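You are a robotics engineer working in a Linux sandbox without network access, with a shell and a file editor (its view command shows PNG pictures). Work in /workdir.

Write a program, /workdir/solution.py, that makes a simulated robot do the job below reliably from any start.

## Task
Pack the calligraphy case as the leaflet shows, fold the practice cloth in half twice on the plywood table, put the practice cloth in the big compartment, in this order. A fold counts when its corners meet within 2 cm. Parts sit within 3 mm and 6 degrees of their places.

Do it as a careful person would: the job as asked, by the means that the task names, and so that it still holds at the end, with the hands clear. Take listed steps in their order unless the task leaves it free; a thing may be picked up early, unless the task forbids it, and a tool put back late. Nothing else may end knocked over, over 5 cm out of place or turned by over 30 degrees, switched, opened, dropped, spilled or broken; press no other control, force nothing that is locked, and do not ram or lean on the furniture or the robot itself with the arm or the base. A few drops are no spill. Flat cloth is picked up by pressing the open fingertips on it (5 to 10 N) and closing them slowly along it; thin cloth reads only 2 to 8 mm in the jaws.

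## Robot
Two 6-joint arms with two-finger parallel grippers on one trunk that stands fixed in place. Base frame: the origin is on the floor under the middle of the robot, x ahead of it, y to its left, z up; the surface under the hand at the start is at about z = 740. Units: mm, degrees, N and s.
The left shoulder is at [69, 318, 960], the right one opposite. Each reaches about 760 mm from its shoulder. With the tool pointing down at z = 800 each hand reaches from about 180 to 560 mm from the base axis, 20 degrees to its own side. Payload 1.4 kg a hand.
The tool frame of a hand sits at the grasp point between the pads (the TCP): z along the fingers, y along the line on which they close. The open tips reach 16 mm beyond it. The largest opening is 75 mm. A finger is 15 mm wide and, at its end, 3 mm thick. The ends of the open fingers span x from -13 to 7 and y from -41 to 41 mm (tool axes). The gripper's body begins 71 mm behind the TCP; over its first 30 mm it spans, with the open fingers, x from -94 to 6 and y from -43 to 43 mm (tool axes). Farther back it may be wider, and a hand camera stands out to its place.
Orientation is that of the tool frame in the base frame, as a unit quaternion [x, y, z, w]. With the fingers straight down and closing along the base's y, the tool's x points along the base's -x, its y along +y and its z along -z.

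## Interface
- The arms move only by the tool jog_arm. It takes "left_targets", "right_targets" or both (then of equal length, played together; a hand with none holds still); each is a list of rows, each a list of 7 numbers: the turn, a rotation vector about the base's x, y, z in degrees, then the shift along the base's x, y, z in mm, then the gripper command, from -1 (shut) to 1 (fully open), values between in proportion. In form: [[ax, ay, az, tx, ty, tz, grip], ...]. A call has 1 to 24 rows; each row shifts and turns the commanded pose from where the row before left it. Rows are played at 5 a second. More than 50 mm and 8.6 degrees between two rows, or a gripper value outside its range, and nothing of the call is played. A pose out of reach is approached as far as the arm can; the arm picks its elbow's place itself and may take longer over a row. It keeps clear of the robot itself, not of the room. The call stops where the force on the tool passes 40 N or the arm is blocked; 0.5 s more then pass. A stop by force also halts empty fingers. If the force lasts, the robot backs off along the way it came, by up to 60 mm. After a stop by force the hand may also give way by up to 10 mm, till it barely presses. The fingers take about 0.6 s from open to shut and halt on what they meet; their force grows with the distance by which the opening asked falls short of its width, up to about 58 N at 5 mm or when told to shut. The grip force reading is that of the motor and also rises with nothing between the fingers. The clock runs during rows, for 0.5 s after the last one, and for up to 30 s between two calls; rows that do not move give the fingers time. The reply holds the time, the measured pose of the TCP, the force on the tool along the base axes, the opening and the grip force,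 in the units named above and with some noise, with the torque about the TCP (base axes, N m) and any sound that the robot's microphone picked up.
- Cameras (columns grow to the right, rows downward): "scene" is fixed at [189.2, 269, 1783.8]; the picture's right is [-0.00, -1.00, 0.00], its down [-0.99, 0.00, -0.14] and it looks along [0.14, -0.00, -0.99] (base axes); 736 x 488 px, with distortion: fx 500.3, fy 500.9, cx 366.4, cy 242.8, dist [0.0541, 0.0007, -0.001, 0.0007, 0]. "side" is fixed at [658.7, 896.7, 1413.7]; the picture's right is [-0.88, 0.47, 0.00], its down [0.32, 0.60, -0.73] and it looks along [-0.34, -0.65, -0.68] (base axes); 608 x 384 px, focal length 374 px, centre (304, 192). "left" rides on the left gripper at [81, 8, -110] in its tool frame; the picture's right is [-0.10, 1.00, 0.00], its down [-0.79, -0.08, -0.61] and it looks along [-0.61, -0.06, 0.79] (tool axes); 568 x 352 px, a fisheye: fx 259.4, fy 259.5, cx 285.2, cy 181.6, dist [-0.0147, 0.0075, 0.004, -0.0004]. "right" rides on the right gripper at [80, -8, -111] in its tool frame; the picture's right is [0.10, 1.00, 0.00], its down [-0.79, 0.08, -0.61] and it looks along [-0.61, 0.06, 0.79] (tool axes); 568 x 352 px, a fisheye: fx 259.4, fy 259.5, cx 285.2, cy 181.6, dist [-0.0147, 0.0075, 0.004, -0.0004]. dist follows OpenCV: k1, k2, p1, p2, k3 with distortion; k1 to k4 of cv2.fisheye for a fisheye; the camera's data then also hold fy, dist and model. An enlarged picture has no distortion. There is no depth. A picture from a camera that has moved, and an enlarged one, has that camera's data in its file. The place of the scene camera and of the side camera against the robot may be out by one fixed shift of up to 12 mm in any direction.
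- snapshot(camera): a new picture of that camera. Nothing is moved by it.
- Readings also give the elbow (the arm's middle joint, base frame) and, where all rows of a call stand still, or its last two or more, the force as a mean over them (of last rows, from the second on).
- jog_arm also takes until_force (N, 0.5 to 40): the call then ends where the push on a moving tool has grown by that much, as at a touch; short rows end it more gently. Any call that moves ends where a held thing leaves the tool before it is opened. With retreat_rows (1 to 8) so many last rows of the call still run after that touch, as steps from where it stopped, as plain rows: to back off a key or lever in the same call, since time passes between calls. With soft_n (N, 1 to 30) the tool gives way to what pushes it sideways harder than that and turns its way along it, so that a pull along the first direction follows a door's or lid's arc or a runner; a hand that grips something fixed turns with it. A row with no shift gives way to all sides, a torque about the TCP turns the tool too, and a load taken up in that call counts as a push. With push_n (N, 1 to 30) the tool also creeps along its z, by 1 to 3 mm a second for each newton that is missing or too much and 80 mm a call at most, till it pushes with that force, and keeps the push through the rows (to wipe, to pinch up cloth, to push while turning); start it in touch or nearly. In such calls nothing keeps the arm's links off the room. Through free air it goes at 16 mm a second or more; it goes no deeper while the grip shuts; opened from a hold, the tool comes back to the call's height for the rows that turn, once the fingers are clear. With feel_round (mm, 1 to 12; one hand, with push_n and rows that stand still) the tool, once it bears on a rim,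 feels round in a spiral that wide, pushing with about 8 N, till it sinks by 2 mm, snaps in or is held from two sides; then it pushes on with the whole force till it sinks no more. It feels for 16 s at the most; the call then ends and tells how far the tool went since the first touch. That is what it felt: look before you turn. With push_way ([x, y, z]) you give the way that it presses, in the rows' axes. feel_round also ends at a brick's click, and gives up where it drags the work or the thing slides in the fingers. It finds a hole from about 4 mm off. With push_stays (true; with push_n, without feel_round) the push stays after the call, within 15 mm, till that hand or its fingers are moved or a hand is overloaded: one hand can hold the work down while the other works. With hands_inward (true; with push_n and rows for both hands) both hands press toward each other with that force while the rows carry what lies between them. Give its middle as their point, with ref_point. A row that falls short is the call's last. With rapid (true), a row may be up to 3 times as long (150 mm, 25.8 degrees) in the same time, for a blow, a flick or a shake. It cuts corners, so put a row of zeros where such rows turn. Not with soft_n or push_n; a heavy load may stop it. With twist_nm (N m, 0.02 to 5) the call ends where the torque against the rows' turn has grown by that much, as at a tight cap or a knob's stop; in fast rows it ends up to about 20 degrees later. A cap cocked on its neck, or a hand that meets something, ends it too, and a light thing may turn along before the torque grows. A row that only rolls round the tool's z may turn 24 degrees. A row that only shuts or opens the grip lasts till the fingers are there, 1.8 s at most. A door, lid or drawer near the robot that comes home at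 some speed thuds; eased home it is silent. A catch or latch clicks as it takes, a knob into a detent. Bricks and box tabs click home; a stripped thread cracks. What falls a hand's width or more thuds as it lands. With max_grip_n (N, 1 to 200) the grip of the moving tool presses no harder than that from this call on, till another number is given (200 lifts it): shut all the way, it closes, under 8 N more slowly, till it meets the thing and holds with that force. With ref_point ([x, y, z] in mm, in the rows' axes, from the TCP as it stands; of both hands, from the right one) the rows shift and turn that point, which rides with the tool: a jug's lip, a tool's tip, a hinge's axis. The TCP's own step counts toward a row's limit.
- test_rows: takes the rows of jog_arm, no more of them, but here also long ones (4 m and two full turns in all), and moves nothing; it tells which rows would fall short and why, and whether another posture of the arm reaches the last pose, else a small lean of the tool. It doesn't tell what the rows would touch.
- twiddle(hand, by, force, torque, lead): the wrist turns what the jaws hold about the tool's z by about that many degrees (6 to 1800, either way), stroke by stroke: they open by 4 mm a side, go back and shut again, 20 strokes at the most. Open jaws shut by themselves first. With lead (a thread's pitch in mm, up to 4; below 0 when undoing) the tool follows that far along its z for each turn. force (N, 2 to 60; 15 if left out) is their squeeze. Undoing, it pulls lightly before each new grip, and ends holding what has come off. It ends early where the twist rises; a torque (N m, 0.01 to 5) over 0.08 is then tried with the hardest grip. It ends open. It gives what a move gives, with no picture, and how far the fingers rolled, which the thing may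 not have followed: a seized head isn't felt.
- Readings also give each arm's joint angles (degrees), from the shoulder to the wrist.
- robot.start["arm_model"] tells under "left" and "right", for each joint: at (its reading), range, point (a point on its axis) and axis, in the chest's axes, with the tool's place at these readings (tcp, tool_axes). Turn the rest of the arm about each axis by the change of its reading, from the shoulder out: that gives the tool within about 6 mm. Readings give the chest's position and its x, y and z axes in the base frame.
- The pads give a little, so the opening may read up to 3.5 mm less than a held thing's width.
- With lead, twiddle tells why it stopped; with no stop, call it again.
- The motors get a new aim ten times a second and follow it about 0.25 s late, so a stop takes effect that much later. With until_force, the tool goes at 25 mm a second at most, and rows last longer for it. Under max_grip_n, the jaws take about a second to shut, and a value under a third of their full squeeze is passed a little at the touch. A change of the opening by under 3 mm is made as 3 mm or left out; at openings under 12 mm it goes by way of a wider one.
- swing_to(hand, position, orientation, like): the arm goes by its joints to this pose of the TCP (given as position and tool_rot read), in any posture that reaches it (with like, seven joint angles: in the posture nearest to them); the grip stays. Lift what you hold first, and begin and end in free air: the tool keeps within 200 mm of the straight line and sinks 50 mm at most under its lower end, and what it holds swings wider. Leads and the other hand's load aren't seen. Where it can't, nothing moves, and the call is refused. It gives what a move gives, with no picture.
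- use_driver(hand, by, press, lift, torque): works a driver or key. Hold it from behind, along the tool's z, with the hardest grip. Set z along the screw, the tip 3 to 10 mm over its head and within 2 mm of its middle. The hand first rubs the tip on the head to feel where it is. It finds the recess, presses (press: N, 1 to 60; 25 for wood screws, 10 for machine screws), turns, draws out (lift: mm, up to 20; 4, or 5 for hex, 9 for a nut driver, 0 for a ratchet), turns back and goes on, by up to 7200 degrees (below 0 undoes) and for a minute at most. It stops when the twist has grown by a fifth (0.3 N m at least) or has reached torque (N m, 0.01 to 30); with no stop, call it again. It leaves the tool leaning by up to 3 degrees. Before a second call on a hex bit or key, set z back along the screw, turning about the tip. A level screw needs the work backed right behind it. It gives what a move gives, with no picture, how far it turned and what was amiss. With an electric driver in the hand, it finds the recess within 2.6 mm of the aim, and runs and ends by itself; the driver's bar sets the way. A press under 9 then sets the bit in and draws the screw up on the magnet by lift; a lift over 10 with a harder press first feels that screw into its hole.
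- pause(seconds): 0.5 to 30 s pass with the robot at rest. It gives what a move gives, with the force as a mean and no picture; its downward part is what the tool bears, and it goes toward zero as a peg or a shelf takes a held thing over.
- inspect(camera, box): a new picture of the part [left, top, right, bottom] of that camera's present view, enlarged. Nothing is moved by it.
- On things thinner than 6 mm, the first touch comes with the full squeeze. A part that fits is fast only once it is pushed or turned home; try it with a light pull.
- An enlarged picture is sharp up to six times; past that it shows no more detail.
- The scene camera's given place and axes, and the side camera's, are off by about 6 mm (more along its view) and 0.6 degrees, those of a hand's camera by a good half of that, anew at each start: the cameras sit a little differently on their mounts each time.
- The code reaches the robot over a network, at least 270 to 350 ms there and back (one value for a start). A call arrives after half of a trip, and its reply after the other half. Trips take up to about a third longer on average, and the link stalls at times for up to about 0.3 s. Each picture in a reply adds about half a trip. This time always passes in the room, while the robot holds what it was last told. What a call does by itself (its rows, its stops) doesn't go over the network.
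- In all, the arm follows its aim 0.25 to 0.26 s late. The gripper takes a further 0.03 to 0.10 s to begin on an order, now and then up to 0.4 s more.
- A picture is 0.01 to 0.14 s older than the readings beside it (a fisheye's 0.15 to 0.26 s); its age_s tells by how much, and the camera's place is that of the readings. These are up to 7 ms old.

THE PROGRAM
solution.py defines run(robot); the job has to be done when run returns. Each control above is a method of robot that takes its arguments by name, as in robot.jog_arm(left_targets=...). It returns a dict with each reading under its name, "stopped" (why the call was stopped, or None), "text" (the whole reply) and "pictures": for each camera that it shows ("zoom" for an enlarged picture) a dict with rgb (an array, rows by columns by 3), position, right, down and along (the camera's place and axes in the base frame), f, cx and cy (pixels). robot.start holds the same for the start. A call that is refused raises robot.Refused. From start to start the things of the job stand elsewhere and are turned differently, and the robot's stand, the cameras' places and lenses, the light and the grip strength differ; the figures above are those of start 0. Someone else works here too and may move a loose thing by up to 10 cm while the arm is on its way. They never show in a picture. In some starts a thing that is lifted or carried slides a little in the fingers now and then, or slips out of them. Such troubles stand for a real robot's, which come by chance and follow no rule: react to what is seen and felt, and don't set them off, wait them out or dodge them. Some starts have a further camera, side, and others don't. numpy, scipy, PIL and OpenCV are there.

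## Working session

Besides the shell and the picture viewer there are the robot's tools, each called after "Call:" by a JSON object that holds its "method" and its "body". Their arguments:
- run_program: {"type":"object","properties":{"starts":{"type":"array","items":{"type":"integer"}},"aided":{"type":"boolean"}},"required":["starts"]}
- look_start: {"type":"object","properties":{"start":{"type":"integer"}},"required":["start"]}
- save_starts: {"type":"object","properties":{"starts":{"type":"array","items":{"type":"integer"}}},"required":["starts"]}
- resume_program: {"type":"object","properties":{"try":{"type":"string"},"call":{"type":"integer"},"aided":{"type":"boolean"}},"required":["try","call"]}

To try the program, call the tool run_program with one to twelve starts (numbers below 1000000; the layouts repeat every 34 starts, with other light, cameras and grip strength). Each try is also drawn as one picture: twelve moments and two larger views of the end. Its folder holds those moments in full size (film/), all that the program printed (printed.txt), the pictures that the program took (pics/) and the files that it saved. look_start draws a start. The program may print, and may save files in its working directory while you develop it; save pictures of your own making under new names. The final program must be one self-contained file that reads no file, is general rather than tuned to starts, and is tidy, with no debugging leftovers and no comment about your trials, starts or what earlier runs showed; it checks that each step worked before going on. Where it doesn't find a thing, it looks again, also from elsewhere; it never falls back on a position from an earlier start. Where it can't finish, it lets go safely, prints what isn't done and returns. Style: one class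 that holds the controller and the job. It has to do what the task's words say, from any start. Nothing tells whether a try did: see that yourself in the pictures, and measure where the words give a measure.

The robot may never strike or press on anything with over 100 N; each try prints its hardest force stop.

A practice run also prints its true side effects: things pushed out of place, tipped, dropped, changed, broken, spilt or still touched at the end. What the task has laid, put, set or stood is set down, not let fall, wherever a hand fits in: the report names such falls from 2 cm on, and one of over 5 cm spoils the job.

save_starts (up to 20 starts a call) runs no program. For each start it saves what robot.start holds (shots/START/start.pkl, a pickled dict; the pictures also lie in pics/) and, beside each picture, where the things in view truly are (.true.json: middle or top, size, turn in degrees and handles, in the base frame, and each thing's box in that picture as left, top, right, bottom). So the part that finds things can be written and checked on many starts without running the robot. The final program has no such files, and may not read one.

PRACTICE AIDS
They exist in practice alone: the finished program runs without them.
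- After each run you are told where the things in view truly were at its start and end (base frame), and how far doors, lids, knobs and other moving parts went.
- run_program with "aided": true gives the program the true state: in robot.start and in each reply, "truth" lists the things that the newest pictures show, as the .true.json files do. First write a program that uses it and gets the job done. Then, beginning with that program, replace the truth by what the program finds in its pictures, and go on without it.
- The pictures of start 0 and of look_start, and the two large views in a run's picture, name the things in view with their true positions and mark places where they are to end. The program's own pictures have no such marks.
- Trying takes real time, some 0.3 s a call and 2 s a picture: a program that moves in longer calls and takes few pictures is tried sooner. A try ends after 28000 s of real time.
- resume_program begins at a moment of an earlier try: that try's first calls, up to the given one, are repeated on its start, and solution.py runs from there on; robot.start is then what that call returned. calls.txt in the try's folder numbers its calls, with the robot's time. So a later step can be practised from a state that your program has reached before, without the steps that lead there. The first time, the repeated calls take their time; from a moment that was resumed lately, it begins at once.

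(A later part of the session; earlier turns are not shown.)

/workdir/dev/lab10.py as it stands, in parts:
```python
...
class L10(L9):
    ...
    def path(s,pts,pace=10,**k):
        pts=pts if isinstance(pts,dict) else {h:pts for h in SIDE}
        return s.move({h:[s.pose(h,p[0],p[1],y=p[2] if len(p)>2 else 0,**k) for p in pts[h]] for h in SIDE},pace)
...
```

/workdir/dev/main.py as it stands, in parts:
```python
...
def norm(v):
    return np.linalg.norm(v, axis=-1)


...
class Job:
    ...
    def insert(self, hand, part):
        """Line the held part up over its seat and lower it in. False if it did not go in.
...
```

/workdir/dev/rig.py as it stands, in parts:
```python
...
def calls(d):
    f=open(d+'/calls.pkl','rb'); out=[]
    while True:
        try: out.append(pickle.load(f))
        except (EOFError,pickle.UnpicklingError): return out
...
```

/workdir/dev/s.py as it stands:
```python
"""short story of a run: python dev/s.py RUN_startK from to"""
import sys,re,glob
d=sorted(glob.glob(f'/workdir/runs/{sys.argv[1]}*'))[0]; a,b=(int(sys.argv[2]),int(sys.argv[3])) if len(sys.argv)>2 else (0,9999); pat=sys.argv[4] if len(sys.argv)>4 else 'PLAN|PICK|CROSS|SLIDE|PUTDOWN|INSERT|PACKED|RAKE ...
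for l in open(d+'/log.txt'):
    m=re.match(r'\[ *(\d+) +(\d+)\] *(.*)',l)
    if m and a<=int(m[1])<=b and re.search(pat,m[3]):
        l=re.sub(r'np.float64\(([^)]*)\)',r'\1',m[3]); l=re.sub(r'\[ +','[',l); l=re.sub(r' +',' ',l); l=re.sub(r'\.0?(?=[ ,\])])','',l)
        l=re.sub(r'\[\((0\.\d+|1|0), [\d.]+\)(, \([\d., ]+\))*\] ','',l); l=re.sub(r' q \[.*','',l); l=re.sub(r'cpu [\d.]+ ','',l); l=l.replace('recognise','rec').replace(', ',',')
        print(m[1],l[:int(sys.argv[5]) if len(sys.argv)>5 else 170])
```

Call:
{"method": "run_program", "body": {"starts": [340,356,358,366,371,373,355,372,349,353,362,345], "aided": true}}

```text
start 340: the program ran to its end; ended at 1513 s after 831 calls; force stops 0; side effects: none; picture: runs/060_start340/film.png
truly, at the start (base frame, mm): beige writing brush middle [413.0, 578.0, 764.0], turned -90.0 degrees; brass paperweight middle [363.0, 670.0, 748.0], turned 84.0 degrees; brown writing brush middle [413.0, 538.0, 764.0], turned -90.0 degrees; brass paperweight middle [473.0, 623.0, 758.0], turned -90.0 degrees; ink stone middle [256.0, 414.0, 760.0], turned 9.0 degrees; black ink bottle middle [486.0, 493.0, 782.0], turned -90.0 degrees; stone seal middle [459.0, 388.0, 768.0], turned 10.0 degrees; seal paste pot middle [567.0, 606.0, 760.0], turned 93.0 degrees; ink stone cover middle [408.0, 455.0, 757.0], turned -90.0 degrees; paste pot cover middle [551.0, 484.0, 763.0], turned -132.0 degrees; practice cloth middle [414.0, 219.0, 741.0], its own corners [[240.0, 364.0, 741.0], [237.0, 90.0, 741.0], [580.0, 82.0, 741.0], [583.0, 355.0, 741.0]], 100% lying open; plywood table top [598.0, 205.0, 740.0], turned 90.0 degrees; big compartment top [398.0, -45.0, 744.0], turned -90.0 degrees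; calligraphy case middle [398.0, -140.0, 753.0], turned -90.0 degrees; calligraphy parts board middle [413.0, 525.0, 750.0], turned -90.0 degrees
truly, at the end (base frame, mm): beige writing brush middle [398.0, -149.0, 763.0], turned -90.0 degrees; brass paperweight middle [342.0, -213.0, 764.0], turned 90.0 degrees; brown writing brush middle [399.0, -180.0, 763.0], turned -90.0 degrees; brass paperweight middle [455.0, -213.0, 764.0], turned 91.0 degrees; ink stone middle [333.0, -276.0, 763.0], turned 90.0 degrees; black ink bottle middle [422.0, -258.0, 785.0], turned -25.0 degrees; stone seal middle [421.0, -305.0, 780.0], turned 0.0 degrees; seal paste pot middle [484.0, -277.0, 763.0], turned -27.0 degrees; ink stone cover middle [333.0, -276.0, 775.0], turned 90.0 degrees; paste pot cover middle [484.0, -279.0, 781.0], turned -128.0 degrees; practice cloth middle [395.0, -42.0, 749.0], its own corners [[309.0, 28.0, 749.0], [317.0, 20.0, 745.0], [315.0, 22.0, 747.0], [323.0, 33.0, 748.0]], 27% lying open; plywood table top [598.0, 205.0, 740.0], turned 90.0 degrees; big compartment top [398.0, -45.0, 744.0], turned -90.0 degrees; letter rail middle [371.0, -552.0, 759.0], turned -90.0 degrees; orange letter tile middle [438.0, -531.0, 780.0], turned -90.0 degrees; blue letter tile middle [438.0, -489.0, 780.0], turned -90.0 degrees

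start 356: the program ran to its end; ended at 1273 s after 701 calls; force stops 0; side effects: none; picture: runs/060_start356/film.png
truly, at the start (base frame, mm): beige writing brush middle [513.0, 528.0, 764.0], turned -90.0 degrees; brass paperweight middle [356.0, 496.0, 758.0], turned -40.0 degrees; brown writing brush middle [513.0, 488.0, 764.0], turned -90.0 degrees; brass paperweight middle [408.0, 620.0, 749.0], turned -112.0 degrees; ink stone middle [376.0, 390.0, 760.0], turned 126.0 degrees; black ink bottle middle [586.0, 443.0, 782.0], turned -90.0 degrees; stone seal middle [543.0, 299.0, 751.0], turned -91.0 degrees; seal paste pot middle [693.0, 542.0, 756.0], turned 167.0 degrees; ink stone cover middle [508.0, 405.0, 757.0], turned -90.0 degrees; paste pot cover middle [648.0, 467.0, 763.0], turned -90.0 degrees; practice cloth middle [514.0, 170.0, 741.0], its own corners [[340.0, 314.0, 741.0], [337.0, 41.0, 741.0], [680.0, 32.0, 741.0], [683.0, 305.0, 741.0]], 100% lying open; plywood table top [698.0, 155.0, 740.0], turned 90.0 degrees; big compartment top [498.0, -95.0, 744.0], turned -90.0 degrees; calligraphy case middle [498.0, -190.0, 753.0], turned -90.0 degrees; calligraphy parts board middle [513.0, 475.0, 750.0], turned -90.0 degrees
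truly, at the end (base frame, mm): beige writing brush middle [499.0, -198.0, 763.0], turned -90.0 degrees; brass paperweight middle [553.0, -263.0, 764.0], turned 90.0 degrees; brown writing brush middle [499.0, -229.0, 763.0], turned -90.0 degrees; brass paperweight middle [441.0, -263.0, 764.0], turned 89.0 degrees; ink stone middle [435.0, -326.0, 763.0], turned 90.0 degrees; black ink bottle middle [523.0, -307.0, 785.0], turned 2.0 degrees; stone seal middle [522.0, -354.0, 780.0], turned 0.0 degrees; seal paste pot middle [585.0, -327.0, 763.0], turned 27.0 degrees; ink stone cover middle [434.0, -326.0, 775.0], turned 90.0 degrees; paste pot cover middle [586.0, -327.0, 781.0], turned 150.0 degrees; practice cloth middle [494.0, -93.0, 748.0], its own corners [[401.0, -34.0, 749.0], [414.0, -33.0, 745.0], [415.0, -31.0, 746.0], [414.0, -26.0, 748.0]], 29% lying open; plywood table top [698.0, 155.0, 740.0], turned 90.0 degrees; big compartment top [498.0, -95.0, 744.0], turned -90.0 degrees; letter rail middle [471.0, -602.0, 759.0], turned -90.0 degrees; calligraphy parts board middle [513.0, 475.0, 750.0], turned -90.0 degrees; blue letter tile middle [538.0, -539.0, 780.0], turned -90.0 degrees

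start 358: the program ran to its end; ended at 1507 s after 873 calls; force stops 0; side effects: none; picture: runs/060_start358/film.png
truly, at the start (base frame, mm): beige writing brush middle [363.0, 428.0, 764.0], turned -90.0 degrees; brass paperweight middle [262.0, 500.0, 757.0], turned -55.0 degrees; brown writing brush middle [363.0, 388.0, 764.0], turned -90.0 degrees; brass paperweight middle [421.0, 515.0, 755.0], turned 174.0 degrees; ink stone middle [229.0, 269.0, 760.0], turned -145.0 degrees; black ink bottle middle [436.0, 343.0, 782.0], turned -90.0 degrees; stone seal middle [479.0, 240.0, 768.0], turned 138.0 degrees; seal paste pot middle [496.0, 291.0, 760.0], turned -90.0 degrees; ink stone cover middle [363.0, 244.0, 755.0], turned 18.0 degrees; paste pot cover middle [498.0, 367.0, 763.0], turned -90.0 degrees; practice cloth middle [365.0, 70.0, 741.0], its own corners [[190.0, 214.0, 741.0], [188.0, -60.0, 741.0], [531.0, -67.0, 741.0], [533.0, 205.0, 741.0]], 100% lying open; plywood table top [548.0, 55.0, 740.0], turned 90.0 degrees; big compartment top [348.0, -195.0, 744.0], turned -90.0 degrees; calligraphy parts board middle [363.0, 375.0, 750.0], turned -90.0 degrees; calligraphy case middle [348.0, -290.0, 753.0], turned -90.0 degrees; calligraphy leaflet middle [658.0, -44.0, 873.0], turned -73.0 degrees
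truly, at the end (base frame, mm): beige writing brush middle [349.0, -299.0, 763.0], turned -90.0 degrees; brass paperweight middle [292.0, -363.0, 764.0], turned -90.0 degrees; brown writing brush middle [350.0, -329.0, 763.0], turned -90.0 degrees; brass paperweight middle [405.0, -363.0, 764.0], turned -90.0 degrees; ink stone middle [283.0, -427.0, 763.0], turned -90.0 degrees; black ink bottle middle [372.0, -408.0, 785.0], turned -82.0 degrees; stone seal middle [371.0, -454.0, 780.0], turned -180.0 degrees; seal paste pot middle [435.0, -428.0, 763.0], turned -92.0 degrees; ink stone cover middle [284.0, -428.0, 775.0], turned 90.0 degrees; paste pot cover middle [434.0, -428.0, 781.0], turned 120.0 degrees; practice cloth middle [396.0, -53.0, 753.0], its own corners [[470.0, -99.0, 751.0], [434.0, -100.0, 741.0], [433.0, -101.0, 742.0], [472.0, -91.0, 749.0]], 25% lying open; plywood table top [548.0, 55.0, 740.0], turned 90.0 degrees; big compartment top [348.0, -195.0, 744.0], turned -90.0 degrees; blue letter tile middle [388.0, -639.0, 780.0], turned -90.0 degrees; orange letter tile middle [388.0, -681.0, 780.0], turned -90.0 degrees; letter rail middle [321.0, -702.0, 759.0], turned -90.0 degrees
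The corners of the cloth do not meet on the table.
Stopped: a pose is out of the left arm's reach. Not done: put the cloth in the big compartment.

start 366: the program ran to its end; ended at 1159 s after 682 calls; force stops 0; side effects: cal board on the floor; picture: runs/060_start366/film.png
truly, at the start (base frame, mm): beige writing brush middle [414.0, 522.0, 764.0], turned -89.0 degrees; brass paperweight middle [375.0, 421.0, 758.0], turned -93.0 degrees; brown writing brush middle [415.0, 482.0, 764.0], turned -89.0 degrees; brass paperweight middle [462.0, 600.0, 755.0], turned -112.0 degrees; ink stone middle [265.0, 350.0, 760.0], turned 177.0 degrees; black ink bottle middle [203.0, 536.0, 756.0], turned -89.0 degrees; stone seal middle [483.0, 394.0, 777.0], turned 126.0 degrees; seal paste pot middle [389.0, 334.0, 756.0], turned -41.0 degrees; ink stone cover middle [590.0, 564.0, 755.0], turned -159.0 degrees; paste pot cover middle [550.0, 462.0, 763.0], turned -89.0 degrees; practice cloth middle [415.0, 169.0, 741.0], its own corners [[240.0, 314.0, 741.0], [238.0, 40.0, 741.0], [581.0, 32.0, 741.0], [583.0, 305.0, 741.0]], 100% lying open; plywood table top [598.0, 155.0, 740.0], turned 90.0 degrees; big compartment top [398.0, -95.0, 744.0], turned -90.0 degrees; calligraphy parts board middle [415.0, 469.0, 750.0], turned -89.0 degrees; calligraphy case middle [398.0, -190.0, 753.0], turned -90.0 degrees
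truly, at the end (base frame, mm): beige writing brush middle [401.0, -197.0, 763.0], turned -90.0 degrees; brass paperweight middle [343.0, -262.0, 764.0], turned 89.0 degrees; brown writing brush middle [398.0, -228.0, 763.0], turned -90.0 degrees; brass paperweight middle [454.0, -262.0, 764.0], turned 89.0 degrees; ink stone middle [333.0, -325.0, 763.0], turned -90.0 degrees; black ink bottle middle [287.0, 361.0, 756.0], turned -86.0 degrees; stone seal middle [422.0, -352.0, 780.0], turned 90.0 degrees; seal paste pot middle [485.0, -327.0, 763.0], turned 44.0 degrees; ink stone cover middle [333.0, -326.0, 775.0], turned -90.0 degrees; paste pot cover middle [486.0, -328.0, 781.0], turned -61.0 degrees; practice cloth middle [415.0, 170.0, 741.0], its own corners [[241.0, 315.0, 741.0], [237.0, 41.0, 741.0], [580.0, 32.0, 741.0], [583.0, 305.0, 741.0]], 100% lying open; plywood table top [598.0, 155.0, 740.0], turned 90.0 degrees; big compartment top [398.0, -94.0, 744.0], turned -90.0 degrees; letter rail middle [371.0, -602.0, 759.0], turned -90.0 degrees; orange letter tile middle [438.0, -581.0, 780.0], turned -90.0 degrees; blue letter tile middle [438.0, -539.0, 780.0], turned -90.0 degrees
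Stopped: the case or the parts board was not found. Not done: pack the ink bottle, fold the cloth twice, put the cloth in the big compartment.

start 371: the program ran to its end; ended at 553 s after 311 calls; force stops 0; side effects: none; picture: runs/060_start371/film.png
truly, at the start (base frame, mm): beige writing brush middle [463.0, 578.0, 764.0], turned -90.0 degrees; brass paperweight middle [453.0, 642.0, 758.0], turned 39.0 degrees; brown writing brush middle [463.0, 538.0, 764.0], turned -90.0 degrees; brass paperweight middle [345.0, 668.0, 749.0], turned 84.0 degrees; ink stone middle [289.0, 487.0, 758.0], turned 0.0 degrees; black ink bottle middle [551.0, 694.0, 756.0], turned -2.0 degrees; stone seal middle [495.0, 407.0, 777.0], turned 136.0 degrees; seal paste pot middle [633.0, 602.0, 759.0], turned -9.0 degrees; ink stone cover middle [618.0, 428.0, 757.0], turned 1.0 degrees; paste pot cover middle [598.0, 517.0, 763.0], turned -90.0 degrees; practice cloth middle [464.0, 219.0, 741.0], its own corners [[290.0, 363.0, 741.0], [288.0, 91.0, 741.0], [630.0, 83.0, 741.0], [630.0, 354.0, 749.0]], 100% lying open; plywood table top [648.0, 205.0, 740.0], turned 90.0 degrees; big compartment top [448.0, -45.0, 744.0], turned -90.0 degrees; calligraphy case middle [448.0, -140.0, 753.0], turned -90.0 degrees; calligraphy parts board middle [463.0, 525.0, 750.0], turned -90.0 degrees
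truly, at the end (base frame, mm): beige writing brush middle [449.0, -148.0, 763.0], turned -90.0 degrees; brass paperweight middle [453.0, 642.0, 758.0], turned 39.0 degrees; brown writing brush middle [450.0, -180.0, 763.0], turned -90.0 degrees; brass paperweight middle [345.0, 668.0, 749.0], turned 84.0 degrees; ink stone middle [289.0, 487.0, 758.0], turned 0.0 degrees; black ink bottle middle [551.0, 694.0, 756.0], turned -2.0 degrees; stone seal middle [495.0, 407.0, 777.0], turned 136.0 degrees; seal paste pot middle [633.0, 602.0, 759.0], turned -9.0 degrees; ink stone cover middle [618.0, 428.0, 757.0], turned 1.0 degrees; paste pot cover middle [598.0, 517.0, 763.0], turned -90.0 degrees; practice cloth middle [464.0, 219.0, 741.0], its own corners [[290.0, 363.0, 741.0], [288.0, 91.0, 741.0], [630.0, 83.0, 741.0], [630.0, 354.0, 749.0]], 100% lying open; plywood table top [648.0, 205.0, 740.0], turned 90.0 degrees; big compartment top [448.0, -45.0, 744.0], turned -90.0 degrees; letter rail middle [421.0, -552.0, 759.0], turned -90.0 degrees; orange letter tile middle [488.0, -531.0, 780.0], turned -90.0 degrees; blue letter tile middle [488.0, -489.0, 780.0], turned -90.0 degrees
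Stopped: no hand can reach the brown brush where it lies. Not done: pack the brown brush, pack the paperweight, pack the paperweight, pack the paste pot, pack the ink stone, pack the pot cover, pack the stone cover, pack the seal, pack the ink bottle, fold the cloth twice, put the cloth in the big compartment.

start 373: the program ran to its end; ended at 1550 s after 879 calls; force stops 0; side effects: none; picture: runs/060_start373/film.png
truly, at the start (base frame, mm): beige writing brush middle [413.0, 528.0, 764.0], turned -90.0 degrees; brass paperweight middle [265.0, 436.0, 758.0], turned -58.0 degrees; brown writing brush middle [413.0, 488.0, 764.0], turned -90.0 degrees; brass paperweight middle [405.0, 613.0, 749.0], turned 84.0 degrees; ink stone middle [283.0, 341.0, 758.0], turned 12.0 degrees; black ink bottle middle [265.0, 532.0, 782.0], turned -39.0 degrees; stone seal middle [628.0, 529.0, 750.0], turned 137.0 degrees; seal paste pot middle [593.0, 584.0, 756.0], turned 157.0 degrees; ink stone cover middle [408.0, 405.0, 757.0], turned -90.0 degrees; paste pot cover middle [548.0, 467.0, 763.0], turned -90.0 degrees; practice cloth middle [414.0, 169.0, 741.0], its own corners [[240.0, 314.0, 741.0], [237.0, 40.0, 741.0], [581.0, 32.0, 741.0], [583.0, 305.0, 741.0]], 100% lying open; plywood table top [598.0, 155.0, 740.0], turned 90.0 degrees; big compartment top [398.0, -95.0, 744.0], turned -90.0 degrees; calligraphy parts board middle [413.0, 475.0, 750.0], turned -90.0 degrees; calligraphy case middle [398.0, -190.0, 753.0], turned -90.0 degrees
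truly, at the end (base frame, mm): beige writing brush middle [401.0, -198.0, 763.0], turned -90.0 degrees; brass paperweight middle [454.0, -262.0, 764.0], turned -91.0 degrees; brown writing brush middle [399.0, -229.0, 763.0], turned -90.0 degrees; brass paperweight middle [342.0, -262.0, 764.0], turned -91.0 degrees; ink stone middle [333.0, -325.0, 763.0], turned -90.0 degrees; black ink bottle middle [421.0, -307.0, 785.0], turned 20.0 degrees; stone seal middle [421.0, -353.0, 780.0], turned -179.0 degrees; seal paste pot middle [484.0, -327.0, 763.0], turned 158.0 degrees; ink stone cover middle [332.0, -325.0, 775.0], turned 90.0 degrees; paste pot cover middle [485.0, -326.0, 781.0], turned 152.0 degrees; practice cloth middle [391.0, -90.0, 750.0], its own corners [[308.0, -25.0, 749.0], [317.0, -29.0, 745.0], [318.0, -25.0, 747.0], [320.0, -56.0, 748.0]], 27% lying open; plywood table top [598.0, 155.0, 740.0], turned 90.0 degrees; big compartment top [398.0, -95.0, 744.0], turned -90.0 degrees; letter rail middle [371.0, -602.0, 759.0], turned -90.0 degrees; blue letter tile middle [438.0, -539.0, 780.0], turned -90.0 degrees; orange letter tile middle [438.0, -581.0, 780.0], turned -90.0 degrees

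start 355: the program ran to its end; ended at 1551 s after 859 calls; force stops 0; side effects: none; picture: runs/060_start355/film.png
truly, at the start (base frame, mm): beige writing brush middle [413.0, 578.0, 764.0], turned -90.0 degrees; brass paperweight middle [363.0, 654.0, 757.0], turned 5.0 degrees; brown writing brush middle [413.0, 538.0, 764.0], turned -90.0 degrees; brass paperweight middle [400.0, 647.0, 758.0], turned -1.0 degrees; ink stone middle [283.0, 415.0, 760.0], turned 43.0 degrees; black ink bottle middle [259.0, 604.0, 782.0], turned -31.0 degrees; stone seal middle [620.0, 612.0, 750.0], turned 29.0 degrees; seal paste pot middle [554.0, 386.0, 756.0], turned 71.0 degrees; ink stone cover middle [408.0, 455.0, 757.0], turned -90.0 degrees; paste pot cover middle [509.0, 467.0, 763.0], turned 70.0 degrees; practice cloth middle [414.0, 219.0, 741.0], its own corners [[240.0, 364.0, 741.0], [237.0, 90.0, 741.0], [580.0, 82.0, 741.0], [583.0, 355.0, 741.0]], 100% lying open; plywood table top [598.0, 205.0, 740.0], turned 90.0 degrees; big compartment top [398.0, -45.0, 744.0], turned -90.0 degrees; calligraphy parts board middle [413.0, 525.0, 750.0], turned -90.0 degrees; calligraphy case middle [398.0, -140.0, 753.0], turned -90.0 degrees
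truly, at the end (base frame, mm): beige writing brush middle [399.0, -149.0, 763.0], turned -90.0 degrees; brass paperweight middle [342.0, -213.0, 764.0], turned 89.0 degrees; brown writing brush middle [398.0, -180.0, 763.0], turned -90.0 degrees; brass paperweight middle [455.0, -212.0, 764.0], turned 90.0 degrees; ink stone middle [333.0, -275.0, 763.0], turned 90.0 degrees; black ink bottle middle [422.0, -256.0, 785.0], turned 55.0 degrees; stone seal middle [422.0, -303.0, 780.0], turned 90.0 degrees; seal paste pot middle [484.0, -277.0, 763.0], turned -14.0 degrees; ink stone cover middle [334.0, -275.0, 775.0], turned 91.0 degrees; paste pot cover middle [485.0, -276.0, 781.0], turned -22.0 degrees; practice cloth middle [394.0, -39.0, 749.0], its own corners [[307.0, 28.0, 749.0], [315.0, 24.0, 745.0], [314.0, 27.0, 747.0], [319.0, 30.0, 748.0]], 27% lying open; plywood table top [598.0, 205.0, 740.0], turned 90.0 degrees; big compartment top [398.0, -45.0, 744.0], turned -90.0 degrees; letter rail middle [371.0, -552.0, 759.0], turned -90.0 degrees; orange letter tile middle [438.0, -531.0, 780.0], turned -90.0 degrees; blue letter tile middle [438.0, -489.0, 780.0], turned -90.0 degrees

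start 372: the program ran to its end; ended at 1699 s after 1023 calls; force stops 0; side effects: none; picture: runs/060_start372/film.png
truly, at the start (base frame, mm): beige writing brush middle [463.0, 478.0, 764.0], turned -90.0 degrees; brass paperweight middle [357.0, 561.0, 755.0], turned 61.0 degrees; brown writing brush middle [463.0, 438.0, 764.0], turned -90.0 degrees; brass paperweight middle [519.0, 565.0, 749.0], turned 103.0 degrees; ink stone middle [323.0, 328.0, 760.0], turned -76.0 degrees; black ink bottle middle [417.0, 373.0, 782.0], turned -105.0 degrees; stone seal middle [421.0, 245.0, 751.0], turned 49.0 degrees; seal paste pot middle [610.0, 354.0, 760.0], turned -99.0 degrees; ink stone cover middle [499.0, 317.0, 757.0], turned 27.0 degrees; paste pot cover middle [598.0, 417.0, 763.0], turned -90.0 degrees; practice cloth middle [464.0, 120.0, 741.0], its own corners [[290.0, 264.0, 741.0], [287.0, -9.0, 741.0], [630.0, -18.0, 741.0], [633.0, 255.0, 741.0]], 100% lying open; plywood table top [648.0, 105.0, 740.0], turned 90.0 degrees; big compartment top [448.0, -145.0, 744.0], turned -90.0 degrees; calligraphy parts board middle [463.0, 425.0, 750.0], turned -90.0 degrees; calligraphy case middle [448.0, -240.0, 753.0], turned -90.0 degrees
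truly, at the end (base frame, mm): beige writing brush middle [441.0, -227.0, 763.0], turned -88.0 degrees; brass paperweight middle [386.0, -294.0, 764.0], turned -89.0 degrees; brown writing brush middle [439.0, -258.0, 763.0], turned 92.0 degrees; brass paperweight middle [497.0, -290.0, 764.0], turned -89.0 degrees; ink stone middle [379.0, -357.0, 763.0], turned -88.0 degrees; black ink bottle middle [467.0, -336.0, 785.0], turned -9.0 degrees; stone seal middle [468.0, -383.0, 780.0], turned -178.0 degrees; seal paste pot middle [530.0, -354.0, 763.0], turned -68.0 degrees; ink stone cover middle [379.0, -357.0, 775.0], turned -87.0 degrees; paste pot cover middle [529.0, -354.0, 781.0], turned 156.0 degrees; practice cloth middle [434.0, -123.0, 749.0], its own corners [[338.0, -66.0, 749.0], [353.0, -67.0, 745.0], [352.0, -65.0, 747.0], [351.0, -59.0, 748.0]], 27% lying open; plywood table top [648.0, 105.0, 740.0], turned 90.0 degrees; big compartment top [437.0, -124.0, 744.0], turned -88.0 degrees; letter rail middle [421.0, -652.0, 759.0], turned -90.0 degrees; blue letter tile middle [488.0, -589.0, 780.0], turned -90.0 degrees; calligraphy parts board middle [463.0, 424.0, 750.0], turned -90.0 degrees

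start 349: the program ran to its end; ended at 1532 s after 864 calls; force stops 0; side effects: none; picture: runs/060_start349/film.png
truly, at the start (base frame, mm): beige writing brush middle [363.0, 428.0, 764.0], turned -90.0 degrees; brass paperweight middle [225.0, 402.0, 758.0], turned -7.0 degrees; brown writing brush middle [363.0, 388.0, 764.0], turned -90.0 degrees; brass paperweight middle [457.0, 497.0, 758.0], turned -165.0 degrees; ink stone middle [220.0, 279.0, 760.0], turned 148.0 degrees; black ink bottle middle [436.0, 343.0, 782.0], turned -90.0 degrees; stone seal middle [519.0, 240.0, 768.0], turned -171.0 degrees; seal paste pot middle [539.0, 435.0, 757.0], turned -144.0 degrees; ink stone cover middle [358.0, 305.0, 757.0], turned -90.0 degrees; paste pot cover middle [339.0, 525.0, 754.0], turned 172.0 degrees; practice cloth middle [364.0, 69.0, 741.0], its own corners [[190.0, 214.0, 741.0], [187.0, -60.0, 741.0], [530.0, -68.0, 741.0], [533.0, 205.0, 741.0]], 100% lying open; plywood table top [548.0, 55.0, 740.0], turned 90.0 degrees; big compartment top [348.0, -195.0, 744.0], turned -90.0 degrees; calligraphy parts board middle [363.0, 375.0, 750.0], turned -90.0 degrees; calligraphy leaflet middle [658.0, 52.0, 873.0], turned -88.0 degrees; calligraphy case middle [348.0, -290.0, 753.0], turned -90.0 degrees
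truly, at the end (base frame, mm): beige writing brush middle [349.0, -298.0, 763.0], turned -90.0 degrees; brass paperweight middle [404.0, -363.0, 764.0], turned -91.0 degrees; brown writing brush middle [347.0, -330.0, 763.0], turned -90.0 degrees; brass paperweight middle [292.0, -362.0, 764.0], turned -90.0 degrees; ink stone middle [284.0, -426.0, 763.0], turned 90.0 degrees; black ink bottle middle [373.0, -407.0, 785.0], turned -91.0 degrees; stone seal middle [373.0, -453.0, 780.0], turned 90.0 degrees; seal paste pot middle [434.0, -429.0, 763.0], turned -86.0 degrees; ink stone cover middle [285.0, -427.0, 775.0], turned -89.0 degrees; paste pot cover middle [433.0, -429.0, 781.0], turned -8.0 degrees; practice cloth middle [340.0, -196.0, 748.0], its own corners [[239.0, -145.0, 749.0], [258.0, -142.0, 745.0], [260.0, -137.0, 747.0], [253.0, -136.0, 749.0]], 28% lying open; plywood table top [548.0, 55.0, 740.0], turned 90.0 degrees; big compartment top [348.0, -195.0, 744.0], turned -90.0 degrees; blue letter tile middle [388.0, -639.0, 780.0], turned -90.0 degrees; orange letter tile middle [388.0, -681.0, 780.0], turned -90.0 degrees; letter rail middle [321.0, -702.0, 759.0], turned -90.0 degrees

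start 353: the program ran to its end; ended at 1728 s after 1027 calls; force stops 0; side effects: none; picture: runs/060_start353/film.png
truly, at the start (base frame, mm): beige writing brush middle [411.0, 567.0, 764.0], turned -91.0 degrees; brass paperweight middle [252.0, 634.0, 758.0], turned -110.0 degrees; brown writing brush middle [411.0, 527.0, 764.0], turned -91.0 degrees; brass paperweight middle [453.0, 649.0, 756.0], turned -2.0 degrees; ink stone middle [297.0, 446.0, 760.0], turned -91.0 degrees; black ink bottle middle [522.0, 686.0, 756.0], turned 1.0 degrees; stone seal middle [288.0, 383.0, 768.0], turned 176.0 degrees; seal paste pot middle [564.0, 438.0, 760.0], turned -158.0 degrees; ink stone cover middle [404.0, 445.0, 757.0], turned -91.0 degrees; paste pot cover middle [545.0, 504.0, 763.0], turned -91.0 degrees; practice cloth middle [414.0, 219.0, 741.0], its own corners [[240.0, 364.0, 741.0], [237.0, 90.0, 741.0], [580.0, 82.0, 741.0], [583.0, 355.0, 741.0]], 100% lying open; plywood table top [598.0, 205.0, 740.0], turned 90.0 degrees; big compartment top [398.0, -45.0, 744.0], turned -90.0 degrees; calligraphy case middle [398.0, -140.0, 753.0], turned -90.0 degrees; calligraphy parts board middle [410.0, 515.0, 750.0], turned -91.0 degrees
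truly, at the end (base frame, mm): beige writing brush middle [398.0, -148.0, 763.0], turned -90.0 degrees; brass paperweight middle [343.0, -213.0, 764.0], turned -90.0 degrees; brown writing brush middle [400.0, -180.0, 763.0], turned -90.0 degrees; brass paperweight middle [454.0, -214.0, 764.0], turned 90.0 degrees; ink stone middle [334.0, -276.0, 763.0], turned -90.0 degrees; black ink bottle middle [422.0, -256.0, 785.0], turned 9.0 degrees; stone seal middle [423.0, -303.0, 780.0], turned -180.0 degrees; seal paste pot middle [484.0, -279.0, 763.0], turned -73.0 degrees; ink stone cover middle [334.0, -276.0, 775.0], turned -91.0 degrees; paste pot cover middle [485.0, -278.0, 781.0], turned -67.0 degrees; practice cloth middle [396.0, -42.0, 749.0], its own corners [[304.0, 20.0, 749.0], [319.0, 20.0, 745.0], [317.0, 21.0, 747.0], [314.0, 22.0, 748.0]], 28% lying open; plywood table top [598.0, 205.0, 740.0], turned 90.0 degrees; big compartment top [398.0, -45.0, 744.0], turned -90.0 degrees; letter rail middle [371.0, -552.0, 759.0], turned -90.0 degrees; orange letter tile middle [438.0, -531.0, 780.0], turned -90.0 degrees; blue letter tile middle [438.0, -489.0, 780.0], turned -90.0 degrees

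start 362: the program ran to its end; ended at 1537 s after 892 calls; force stops 0; side effects: none; picture: runs/060_start362/film.png
truly, at the start (base frame, mm): beige writing brush middle [363.0, 578.0, 764.0], turned -90.0 degrees; brass paperweight middle [222.0, 593.0, 758.0], turned 173.0 degrees; brown writing brush middle [363.0, 538.0, 764.0], turned -90.0 degrees; brass paperweight middle [359.0, 638.0, 758.0], turned 101.0 degrees; ink stone middle [246.0, 383.0, 756.0], turned -94.0 degrees; black ink bottle middle [436.0, 493.0, 782.0], turned -90.0 degrees; stone seal middle [262.0, 448.0, 777.0], turned -174.0 degrees; seal paste pot middle [496.0, 441.0, 760.0], turned -90.0 degrees; ink stone cover middle [358.0, 455.0, 757.0], turned -90.0 degrees; paste pot cover middle [498.0, 517.0, 763.0], turned -90.0 degrees; practice cloth middle [364.0, 219.0, 741.0], its own corners [[190.0, 363.0, 741.0], [187.0, 90.0, 741.0], [530.0, 82.0, 741.0], [533.0, 355.0, 741.0]], 100% lying open; plywood table top [548.0, 205.0, 740.0], turned 90.0 degrees; big compartment top [348.0, -45.0, 744.0], turned -90.0 degrees; calligraphy case middle [348.0, -140.0, 753.0], turned -90.0 degrees; calligraphy parts board middle [363.0, 525.0, 750.0], turned -90.0 degrees; calligraphy leaflet middle [671.0, 77.0, 873.0], turned -98.0 degrees
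truly, at the end (base frame, mm): beige writing brush middle [350.0, -148.0, 763.0], turned -90.0 degrees; brass paperweight middle [404.0, -212.0, 764.0], turned 89.0 degrees; brown writing brush middle [350.0, -180.0, 763.0], turned -90.0 degrees; brass paperweight middle [291.0, -213.0, 764.0], turned -91.0 degrees; ink stone middle [283.0, -276.0, 763.0], turned -90.0 degrees; black ink bottle middle [372.0, -258.0, 785.0], turned -146.0 degrees; stone seal middle [372.0, -303.0, 780.0], turned 91.0 degrees; seal paste pot middle [434.0, -279.0, 763.0], turned 180.0 degrees; ink stone cover middle [282.0, -276.0, 775.0], turned 90.0 degrees; paste pot cover middle [433.0, -279.0, 781.0], turned -177.0 degrees; practice cloth middle [369.0, 210.0, 742.0], its own corners [[248.0, 385.0, 741.0], [191.0, 121.0, 741.0], [478.0, 49.0, 741.0], [544.0, 308.0, 741.0]], 92% lying open; plywood table top [548.0, 205.0, 740.0], turned 90.0 degrees; big compartment top [348.0, -45.0, 744.0], turned -90.0 degrees; letter rail middle [321.0, -552.0, 759.0], turned -90.0 degrees; orange letter tile middle [388.0, -531.0, 780.0], turned -90.0 degrees; blue letter tile middle [388.0, -489.0, 780.0], turned -90.0 degrees
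Stopped: the cloth could not be pinched up evenly. Not done: fold the cloth twice, put the cloth in the big compartment.

start 345: the program ran to its end; ended at 1558 s after 888 calls; force stops 0; side effects: none; picture: runs/060_start345/film.png
truly, at the start (base frame, mm): beige writing brush middle [463.0, 578.0, 764.0], turned -90.0 degrees; brass paperweight middle [356.0, 490.0, 758.0], turned -99.0 degrees; brown writing brush middle [463.0, 538.0, 764.0], turned -90.0 degrees; brass paperweight middle [406.0, 665.0, 749.0], turned 97.0 degrees; ink stone middle [352.0, 390.0, 758.0], turned 119.0 degrees; black ink bottle middle [536.0, 493.0, 782.0], turned -90.0 degrees; stone seal middle [505.0, 387.0, 768.0], turned -3.0 degrees; seal paste pot middle [620.0, 636.0, 760.0], turned -7.0 degrees; ink stone cover middle [458.0, 455.0, 757.0], turned -90.0 degrees; paste pot cover middle [598.0, 517.0, 763.0], turned -90.0 degrees; practice cloth middle [464.0, 220.0, 741.0], its own corners [[290.0, 364.0, 741.0], [287.0, 91.0, 741.0], [630.0, 82.0, 741.0], [633.0, 355.0, 741.0]], 100% lying open; plywood table top [648.0, 205.0, 740.0], turned 90.0 degrees; big compartment top [448.0, -45.0, 744.0], turned -90.0 degrees; calligraphy case middle [448.0, -140.0, 753.0], turned -90.0 degrees; calligraphy parts board middle [463.0, 525.0, 750.0], turned -90.0 degrees
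truly, at the end (base frame, mm): beige writing brush middle [449.0, -148.0, 763.0], turned -90.0 degrees; brass paperweight middle [392.0, -213.0, 764.0], turned -91.0 degrees; brown writing brush middle [449.0, -179.0, 763.0], turned -90.0 degrees; brass paperweight middle [505.0, -212.0, 764.0], turned 89.0 degrees; ink stone middle [384.0, -276.0, 763.0], turned 90.0 degrees; black ink bottle middle [473.0, -258.0, 785.0], turned -32.0 degrees; stone seal middle [473.0, -305.0, 780.0], turned -90.0 degrees; seal paste pot middle [535.0, -277.0, 763.0], turned -8.0 degrees; ink stone cover middle [383.0, -277.0, 775.0], turned 90.0 degrees; paste pot cover middle [534.0, -277.0, 781.0], turned 119.0 degrees; practice cloth middle [446.0, -42.0, 749.0], its own corners [[357.0, 21.0, 748.0], [366.0, 19.0, 745.0], [367.0, 21.0, 746.0], [370.0, 30.0, 748.0]], 27% lying open; plywood table top [648.0, 205.0, 740.0], turned 90.0 degrees; big compartment top [448.0, -45.0, 744.0], turned -90.0 degrees; letter rail middle [421.0, -552.0, 759.0], turned -90.0 degrees; orange letter tile middle [488.0, -531.0, 780.0], turned -90.0 degrees; blue letter tile middle [488.0, -489.0, 780.0], turned -90.0 degrees
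```

```bash
cd /workdir; grep -h "## end" runs/060_*/log.txt | tr '\n' ' '; echo; echo == 371; python dev/s.py 060_start371 100 311 'PLAN|PICK|CROSS|SLIDE|INSERT|PACKED' 200 | head -14; echo == 366; python dev/s.py 060_start366 590 700 'PLAN|PICK|CROSS|SLIDE|INSERT|PACKED|RAKE|STOP|recognise|dest' 200 | tail -22
```

```text
[831  1511] ## end cpu 136.289009251 [888  1556] ## end cpu 140.783000749 [864  1530] ## end cpu 130.360011389 [1027  1726] ## end cpu 176.676125672 [859  1550] ## end cpu 133.696845411 [701  1271] ## end cpu 95.441634686 [873  1507] ## end cpu 136.444922323 [892  1537] ## end cpu 169.755273991 [682  1159] ## end cpu 128.24603682 [311   553] ## end cpu 139.23783511 [1023  1697] ## end cpu 178.166893542 [879  1549] ## end cpu 141.021646147 
== 371
103 INSERT beige brush True
109 CROSS beige brush [np.True_,np.True_] [272] [0.9] [449.9 -157.3 762.7] yaw -1.2 lean 1 moved [-0.7 0.1 -1.1] beside 0.86 above 1.5 along 0.5 incase [-1.64,-8.54,22.71] true [([449,-148,763],-90,90)]
109 PACKED beige brush beside 0.86 above 1.47
110 PLAN brown brush left grasp [-10.1 0 12.1] cost 0 40 tool [471 530 776] tilt 8
119 PICK brown brush True gap 10.6
131 PLAN brown brush right grasp [-8 0 11.5] cost 0 12 tool [448 -13 762] tilt 0
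140 PICK brown brush True gap 10.6
154 INSERT brown brush True
159 CROSS brown brush [np.True_,np.True_] [366] [0.55] [471.5 -188.8 766.3] yaw -0.9 lean 2.3 moved [0 0 0] beside 21.93 above 5.3 along 21.7 incase [20.64,-39.63,26.28] true [([450,-180,763],-90,90)]
159 PLAN none brown brush
202 PLAN none brown brush
244 PLAN none brown brush
279 PLAN brown brush left grasp [-1.9 -0 12.4] cost 0 57 tool [500 616 785] tilt 22
282 PICK brown brush False gap 44.8
== 366
627 PICK ink bottle False gap 39.2
634 rec ink bottle merit 0.78 [286.7 341.4 756 ] yaw 6.8 lean 90 moved None true [([279,340,756],-84,90)]
634 PLAN none ink bottle
635 RAKE ink bottle left [287 341 788] [303 248 788] tilt 0
638 rec ink bottle merit 1.06 [284.4 346 756 ] yaw 15.5 lean 90 moved [-2.3 4.6 -0 ] true [([279,340,756],-84,90)]
644 rec ink bottle merit 0.30 [318.9 275.6 756 ] yaw -41.9 lean 90 moved [18 23.2 -0 ] true [([284,326,756],100,90)]
644 rec ink bottle merit 1.06 [289.6 330.9 756 ] yaw -171 lean 90 moved None true [([284,326,756],100,90)]
646 CROSS ink bottle [np.True_,np.True_] [360] [0.9] [290.5 332.1 753.6] yaw -168.3 lean 89.3 moved [0.8 1.1 -2.4] beside 651.50 above 17.2 along 4.3 incase [-114.68,519.1,13.59] true [([284,326,756],100,
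647 PLAN none ink bottle
648 RAKE ink bottle left [290 332 786] [307 239 786] tilt 0
650 rec ink bottle merit 1.12 [292.1 331.2 756.1] yaw 2.9 lean 90.2 moved [1.6 -0.8 2.5] true [([284,326,756],100,90)]
655 rec ink bottle merit 0.28 [309.5 234.7 756 ] yaw 178.1 lean 90 moved [1 -3 -0] true [([289,317,756],94,90)]
655 rec ink bottle merit 1.06 [295.3 322.6 756 ] yaw -176.5 lean 90 moved None true [([289,317,756],94,90)]
657 CROSS ink bottle [np.True_,np.True_] [381] [0.89] [296.3 323.6 753.4] yaw -123.9 lean 89.4 moved [1 1 -2.6] beside 651.02 above 17 along 449 incase [-108.8,510.67,13.42] true [([289,317,756],94,90)]
658 PLAN none ink bottle
659 RAKE ink bottle left [296 324 785] [313 230 785] tilt 0
662 rec ink bottle merit 1.18 [297.2 322.5 756 ] yaw 64.6 lean 90.1 moved [0.9 -1.1 2.6] true [([289,317,756],94,90)]
667 rec ink bottle merit 0.26 [339.8 224.6 773 ] yaw -0.6 lean 0 moved [26 -4.4 17 ] true [([287,361,756],-86,90)]
667 rec ink bottle merit 0.00 [554.3 64.3 773 ] yaw 0 lean 0 moved None true [([287,361,756],-86,90)]
667 rec ink bottle merit 0.00 [792.8 418.3 773 ] yaw 0 lean 0 moved None true [([287,361,756],-86,90)]
667 rec ink bottle merit 0.00 [635.3 377.8 773 ] yaw 0 lean 0 moved None true [([287,361,756],-86,90)]
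667 rec ink bottle merit 0.00 [411.8 233.8 773 ] yaw 0 lean 0 moved None true [([287,361,756],-86,90)]
```

View /workdir/runs/060_start366/film.png

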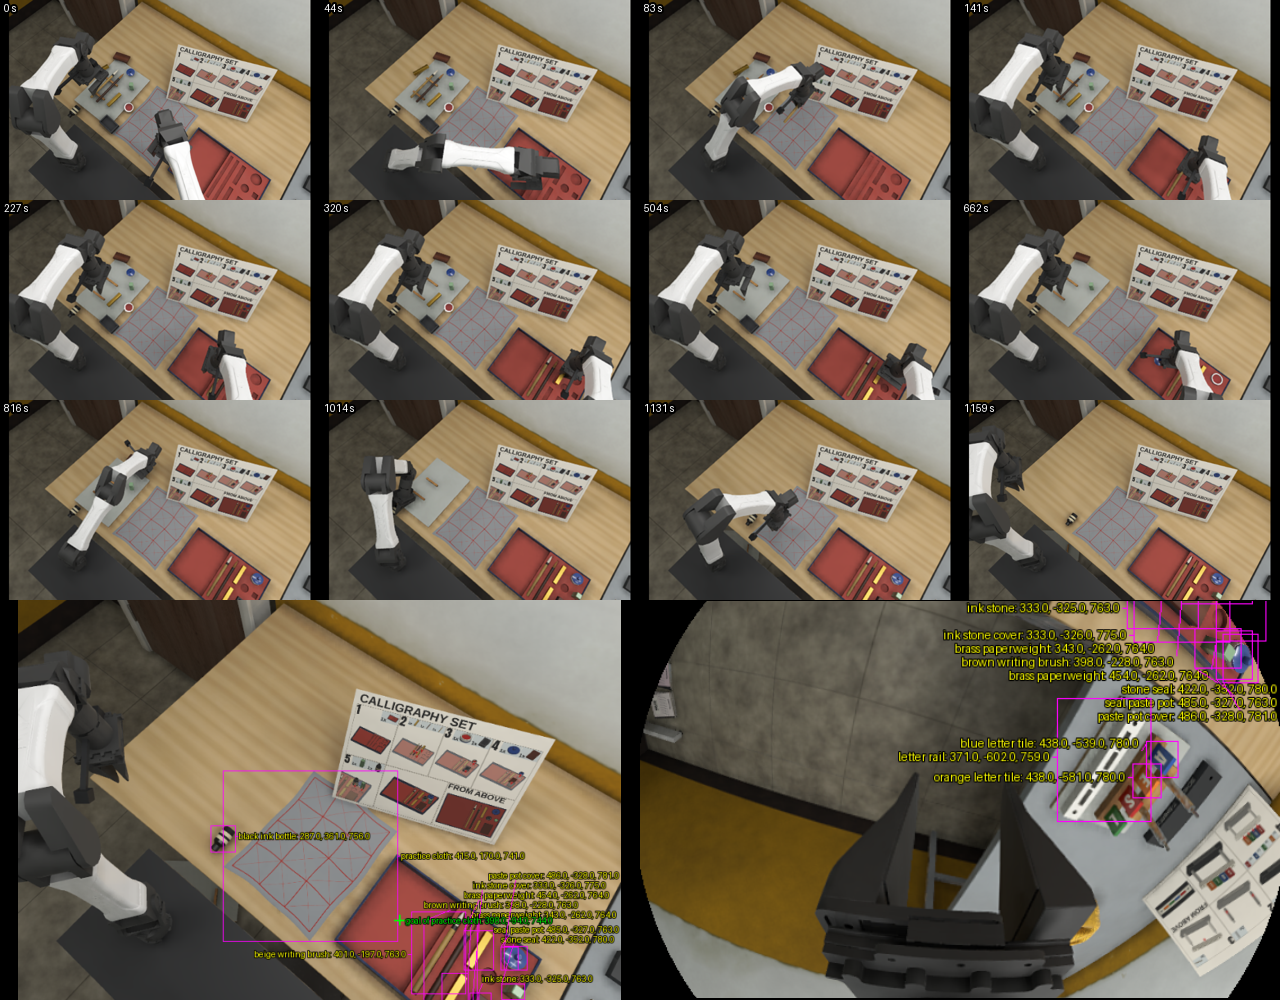

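```bash
cd /workdir; for d in runs/060_*; do echo -n "$(stat -c %y $d/ck_*_p0.pkl | cut -c12-16)-$(stat -c %y $d/log.txt | cut -c12-16) "; done; echo; python dev/s.py 060_start366 578 627 'PLAN|PICK|CROSS|RAKE|STOP|recognise|dest|localise left False' 190 | tail -32
```

```text
04:08-05:02 04:06-05:05 04:06-05:04 04:06-05:11 04:07-05:03 04:05-04:56 04:07-05:01 04:08-05:04 04:08-04:43 04:06-04:22 04:06-05:12 04:07-05:06 
580 rec seal merit 1.18 [402.3 -49.4 772.2] yaw 59.5 lean 0.7 moved [0.5 -0.1 0.1] true [([400,-53,772],150,0)]
585 PICK seal True gap 19.3
587 dest [24 -164 40] yaw -0 lean 0 True
596 rec seal merit 1.01 [423.5 -349 780 ] yaw 0.9 lean 0.1 moved [0.5 0.9 0 ] true [([422,-352,780],90,0)]
598 CROSS seal [np.True_,np.True_] [172] [0.84] [424 -348.8 778.8] yaw 0.8 lean 0.3 moved [0.5 0.1 -1.3] beside 1.78 above -1.2 along 1 incase [24.99,-162.99,38.75] true [([422,-352,780],90,0)]
599 PLAN ink bottle left grasp [-9.5 0 -4.3] cost 10 129 tool [212 542 766] tilt 37
603 rec ink bottle merit 1.14 [207.8 542.4 756.1] yaw -3.6 lean 90.2 moved [0.2 0.3 0 ] true [([203,536,756],-89,90)]
609 PICK ink bottle True gap 30.5
611 dest [-2.3 599.5 25 ] yaw -173 lean 90 False
623 localise left False tries 4 [0 113] [0 0.15] corr [0 0 0 0 0 0] sd [0.2 0.21 0.25 0.75 0.77 0.69] cpu 0.28
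623 rec ink bottle merit 0.71 [401 422 765] yaw -176.9 lean 90 moved [-0.2 9.3 -2.1] true [([391,410,795],0,91)]
623 rec ink bottle merit 0.68 [188.4 283.1 773 ] yaw 6.7 lean 0 moved None true [([391,410,795],0,91)]
623 rec ink bottle merit 0.88 [426.3 456.4 784.3] yaw -4 lean 9.8 moved None true [([391,410,795],0,91)]
623 rec ink bottle merit 0.88 [429.3 458.4 785.6] yaw -6.2 lean 30.3 moved None true [([391,410,795],0,91)]
623 rec ink bottle merit 0.00 [346.3 536.3 794 ] yaw 0 lean 0 moved None true [([391,410,795],0,91)]
623 rec ink bottle merit 0.00 [461.8 539.3 785.3] yaw -1.8 lean 17.3 moved None true [([391,410,795],0,91)]
624 PLAN ink bottle left grasp [-12 0 3] cost 10 105 tool [404 422 777] tilt 0
627 localise left False tries 4 [44 71] [0.68 0.21] corr [0 0 0 0 0 0] sd [0.21 0.25 0.27 1.09 0.84 0.72] cpu 0.32
627 rec ink bottle merit 0.52 [427.4 437.5 782 ] yaw -1 lean 0 moved [26.5 15.5 17 ] true [([279,340,756],-84,90)]
627 rec ink bottle merit 0.63 [450.6 376.6 765 ] yaw -38.2 lean 90 moved None true [([279,340,756],-84,90)]
627 rec ink bottle merit 0.00 [739.3 293.3 773 ] yaw 0 lean 0 moved None true [([279,340,756],-84,90)]
627 rec ink bottle merit 0.00 [763.3 569.3 773 ] yaw 0 lean 0 moved None true [([279,340,756],-84,90)]
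627 rec ink bottle merit 0.06 [524.2 297.8 756 ] yaw -35.4 lean 90 moved None true [([279,340,756],-84,90)]
627 rec ink bottle merit 0.00 [623.8 309.8 773 ] yaw 0 lean 0 moved None true [([279,340,756],-84,90)]
627 PICK ink bottle False gap 39.2
```

```bash
cd /workdir; cat > dev/t143.py <<'E'
"""when did things that should stay move? python t143.py dir [names]"""
import sys; sys.path.insert(0,'/workdir/dev')
from rig import *
import glob
for d in sorted(glob.glob(f'runs/{sys.argv[1]}*')):
    last={}; out=[]; n=0
    for name,kw,r in calls(d):
        if isinstance(r,str): continue
        n+=name!='start'
        for t in r.get('truth') or []:
            if t['name'] in ('calligraphy parts board','big compartment','calligraphy leaflet'):
                p=np.array(t.get('centre') or t['top']); k=t['name'].split()[-1]
                if k in last and norm(p-last[k])>2.5: out.append(f'{n}:{k} {(p-last[k]).astype(int).tolist()}'); last[k]=p
                last.setdefault(k,p)
    print(d[-3:],' '.join(out[:14]))
E
python dev/t143.py 060
```

```text
340 
345 
349 
353 
355 
356 
358 837:leaflet [-4, -1, 0] 845:leaflet [23, 3, 9] 847:leaflet [-2, 5, -9] 848:leaflet [-44, 1, 0] 855:leaflet [-4, -4, 0] 856:leaflet [-20, -19, 0] 857:leaflet [-5, -6, 0] 868:leaflet [-58, -294, 28]
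362 
366 621:board [-3, 1, 30] 625:board [37, -75, 41] 628:board [-298, 217, 183]
371 
372 119:compartment [-11, 21, 0]
373 713:leaflet [-4, 0, 0] 773:leaflet [-5, 0, 0] 820:leaflet [-5, 0, 0] 827:leaflet [-91, 31, 10] 828:leaflet [100, -20, -3] 830:leaflet [-2, 3, -7] 831:leaflet [-7, -2, 0] 832:leaflet [-34, 3, 0]
```

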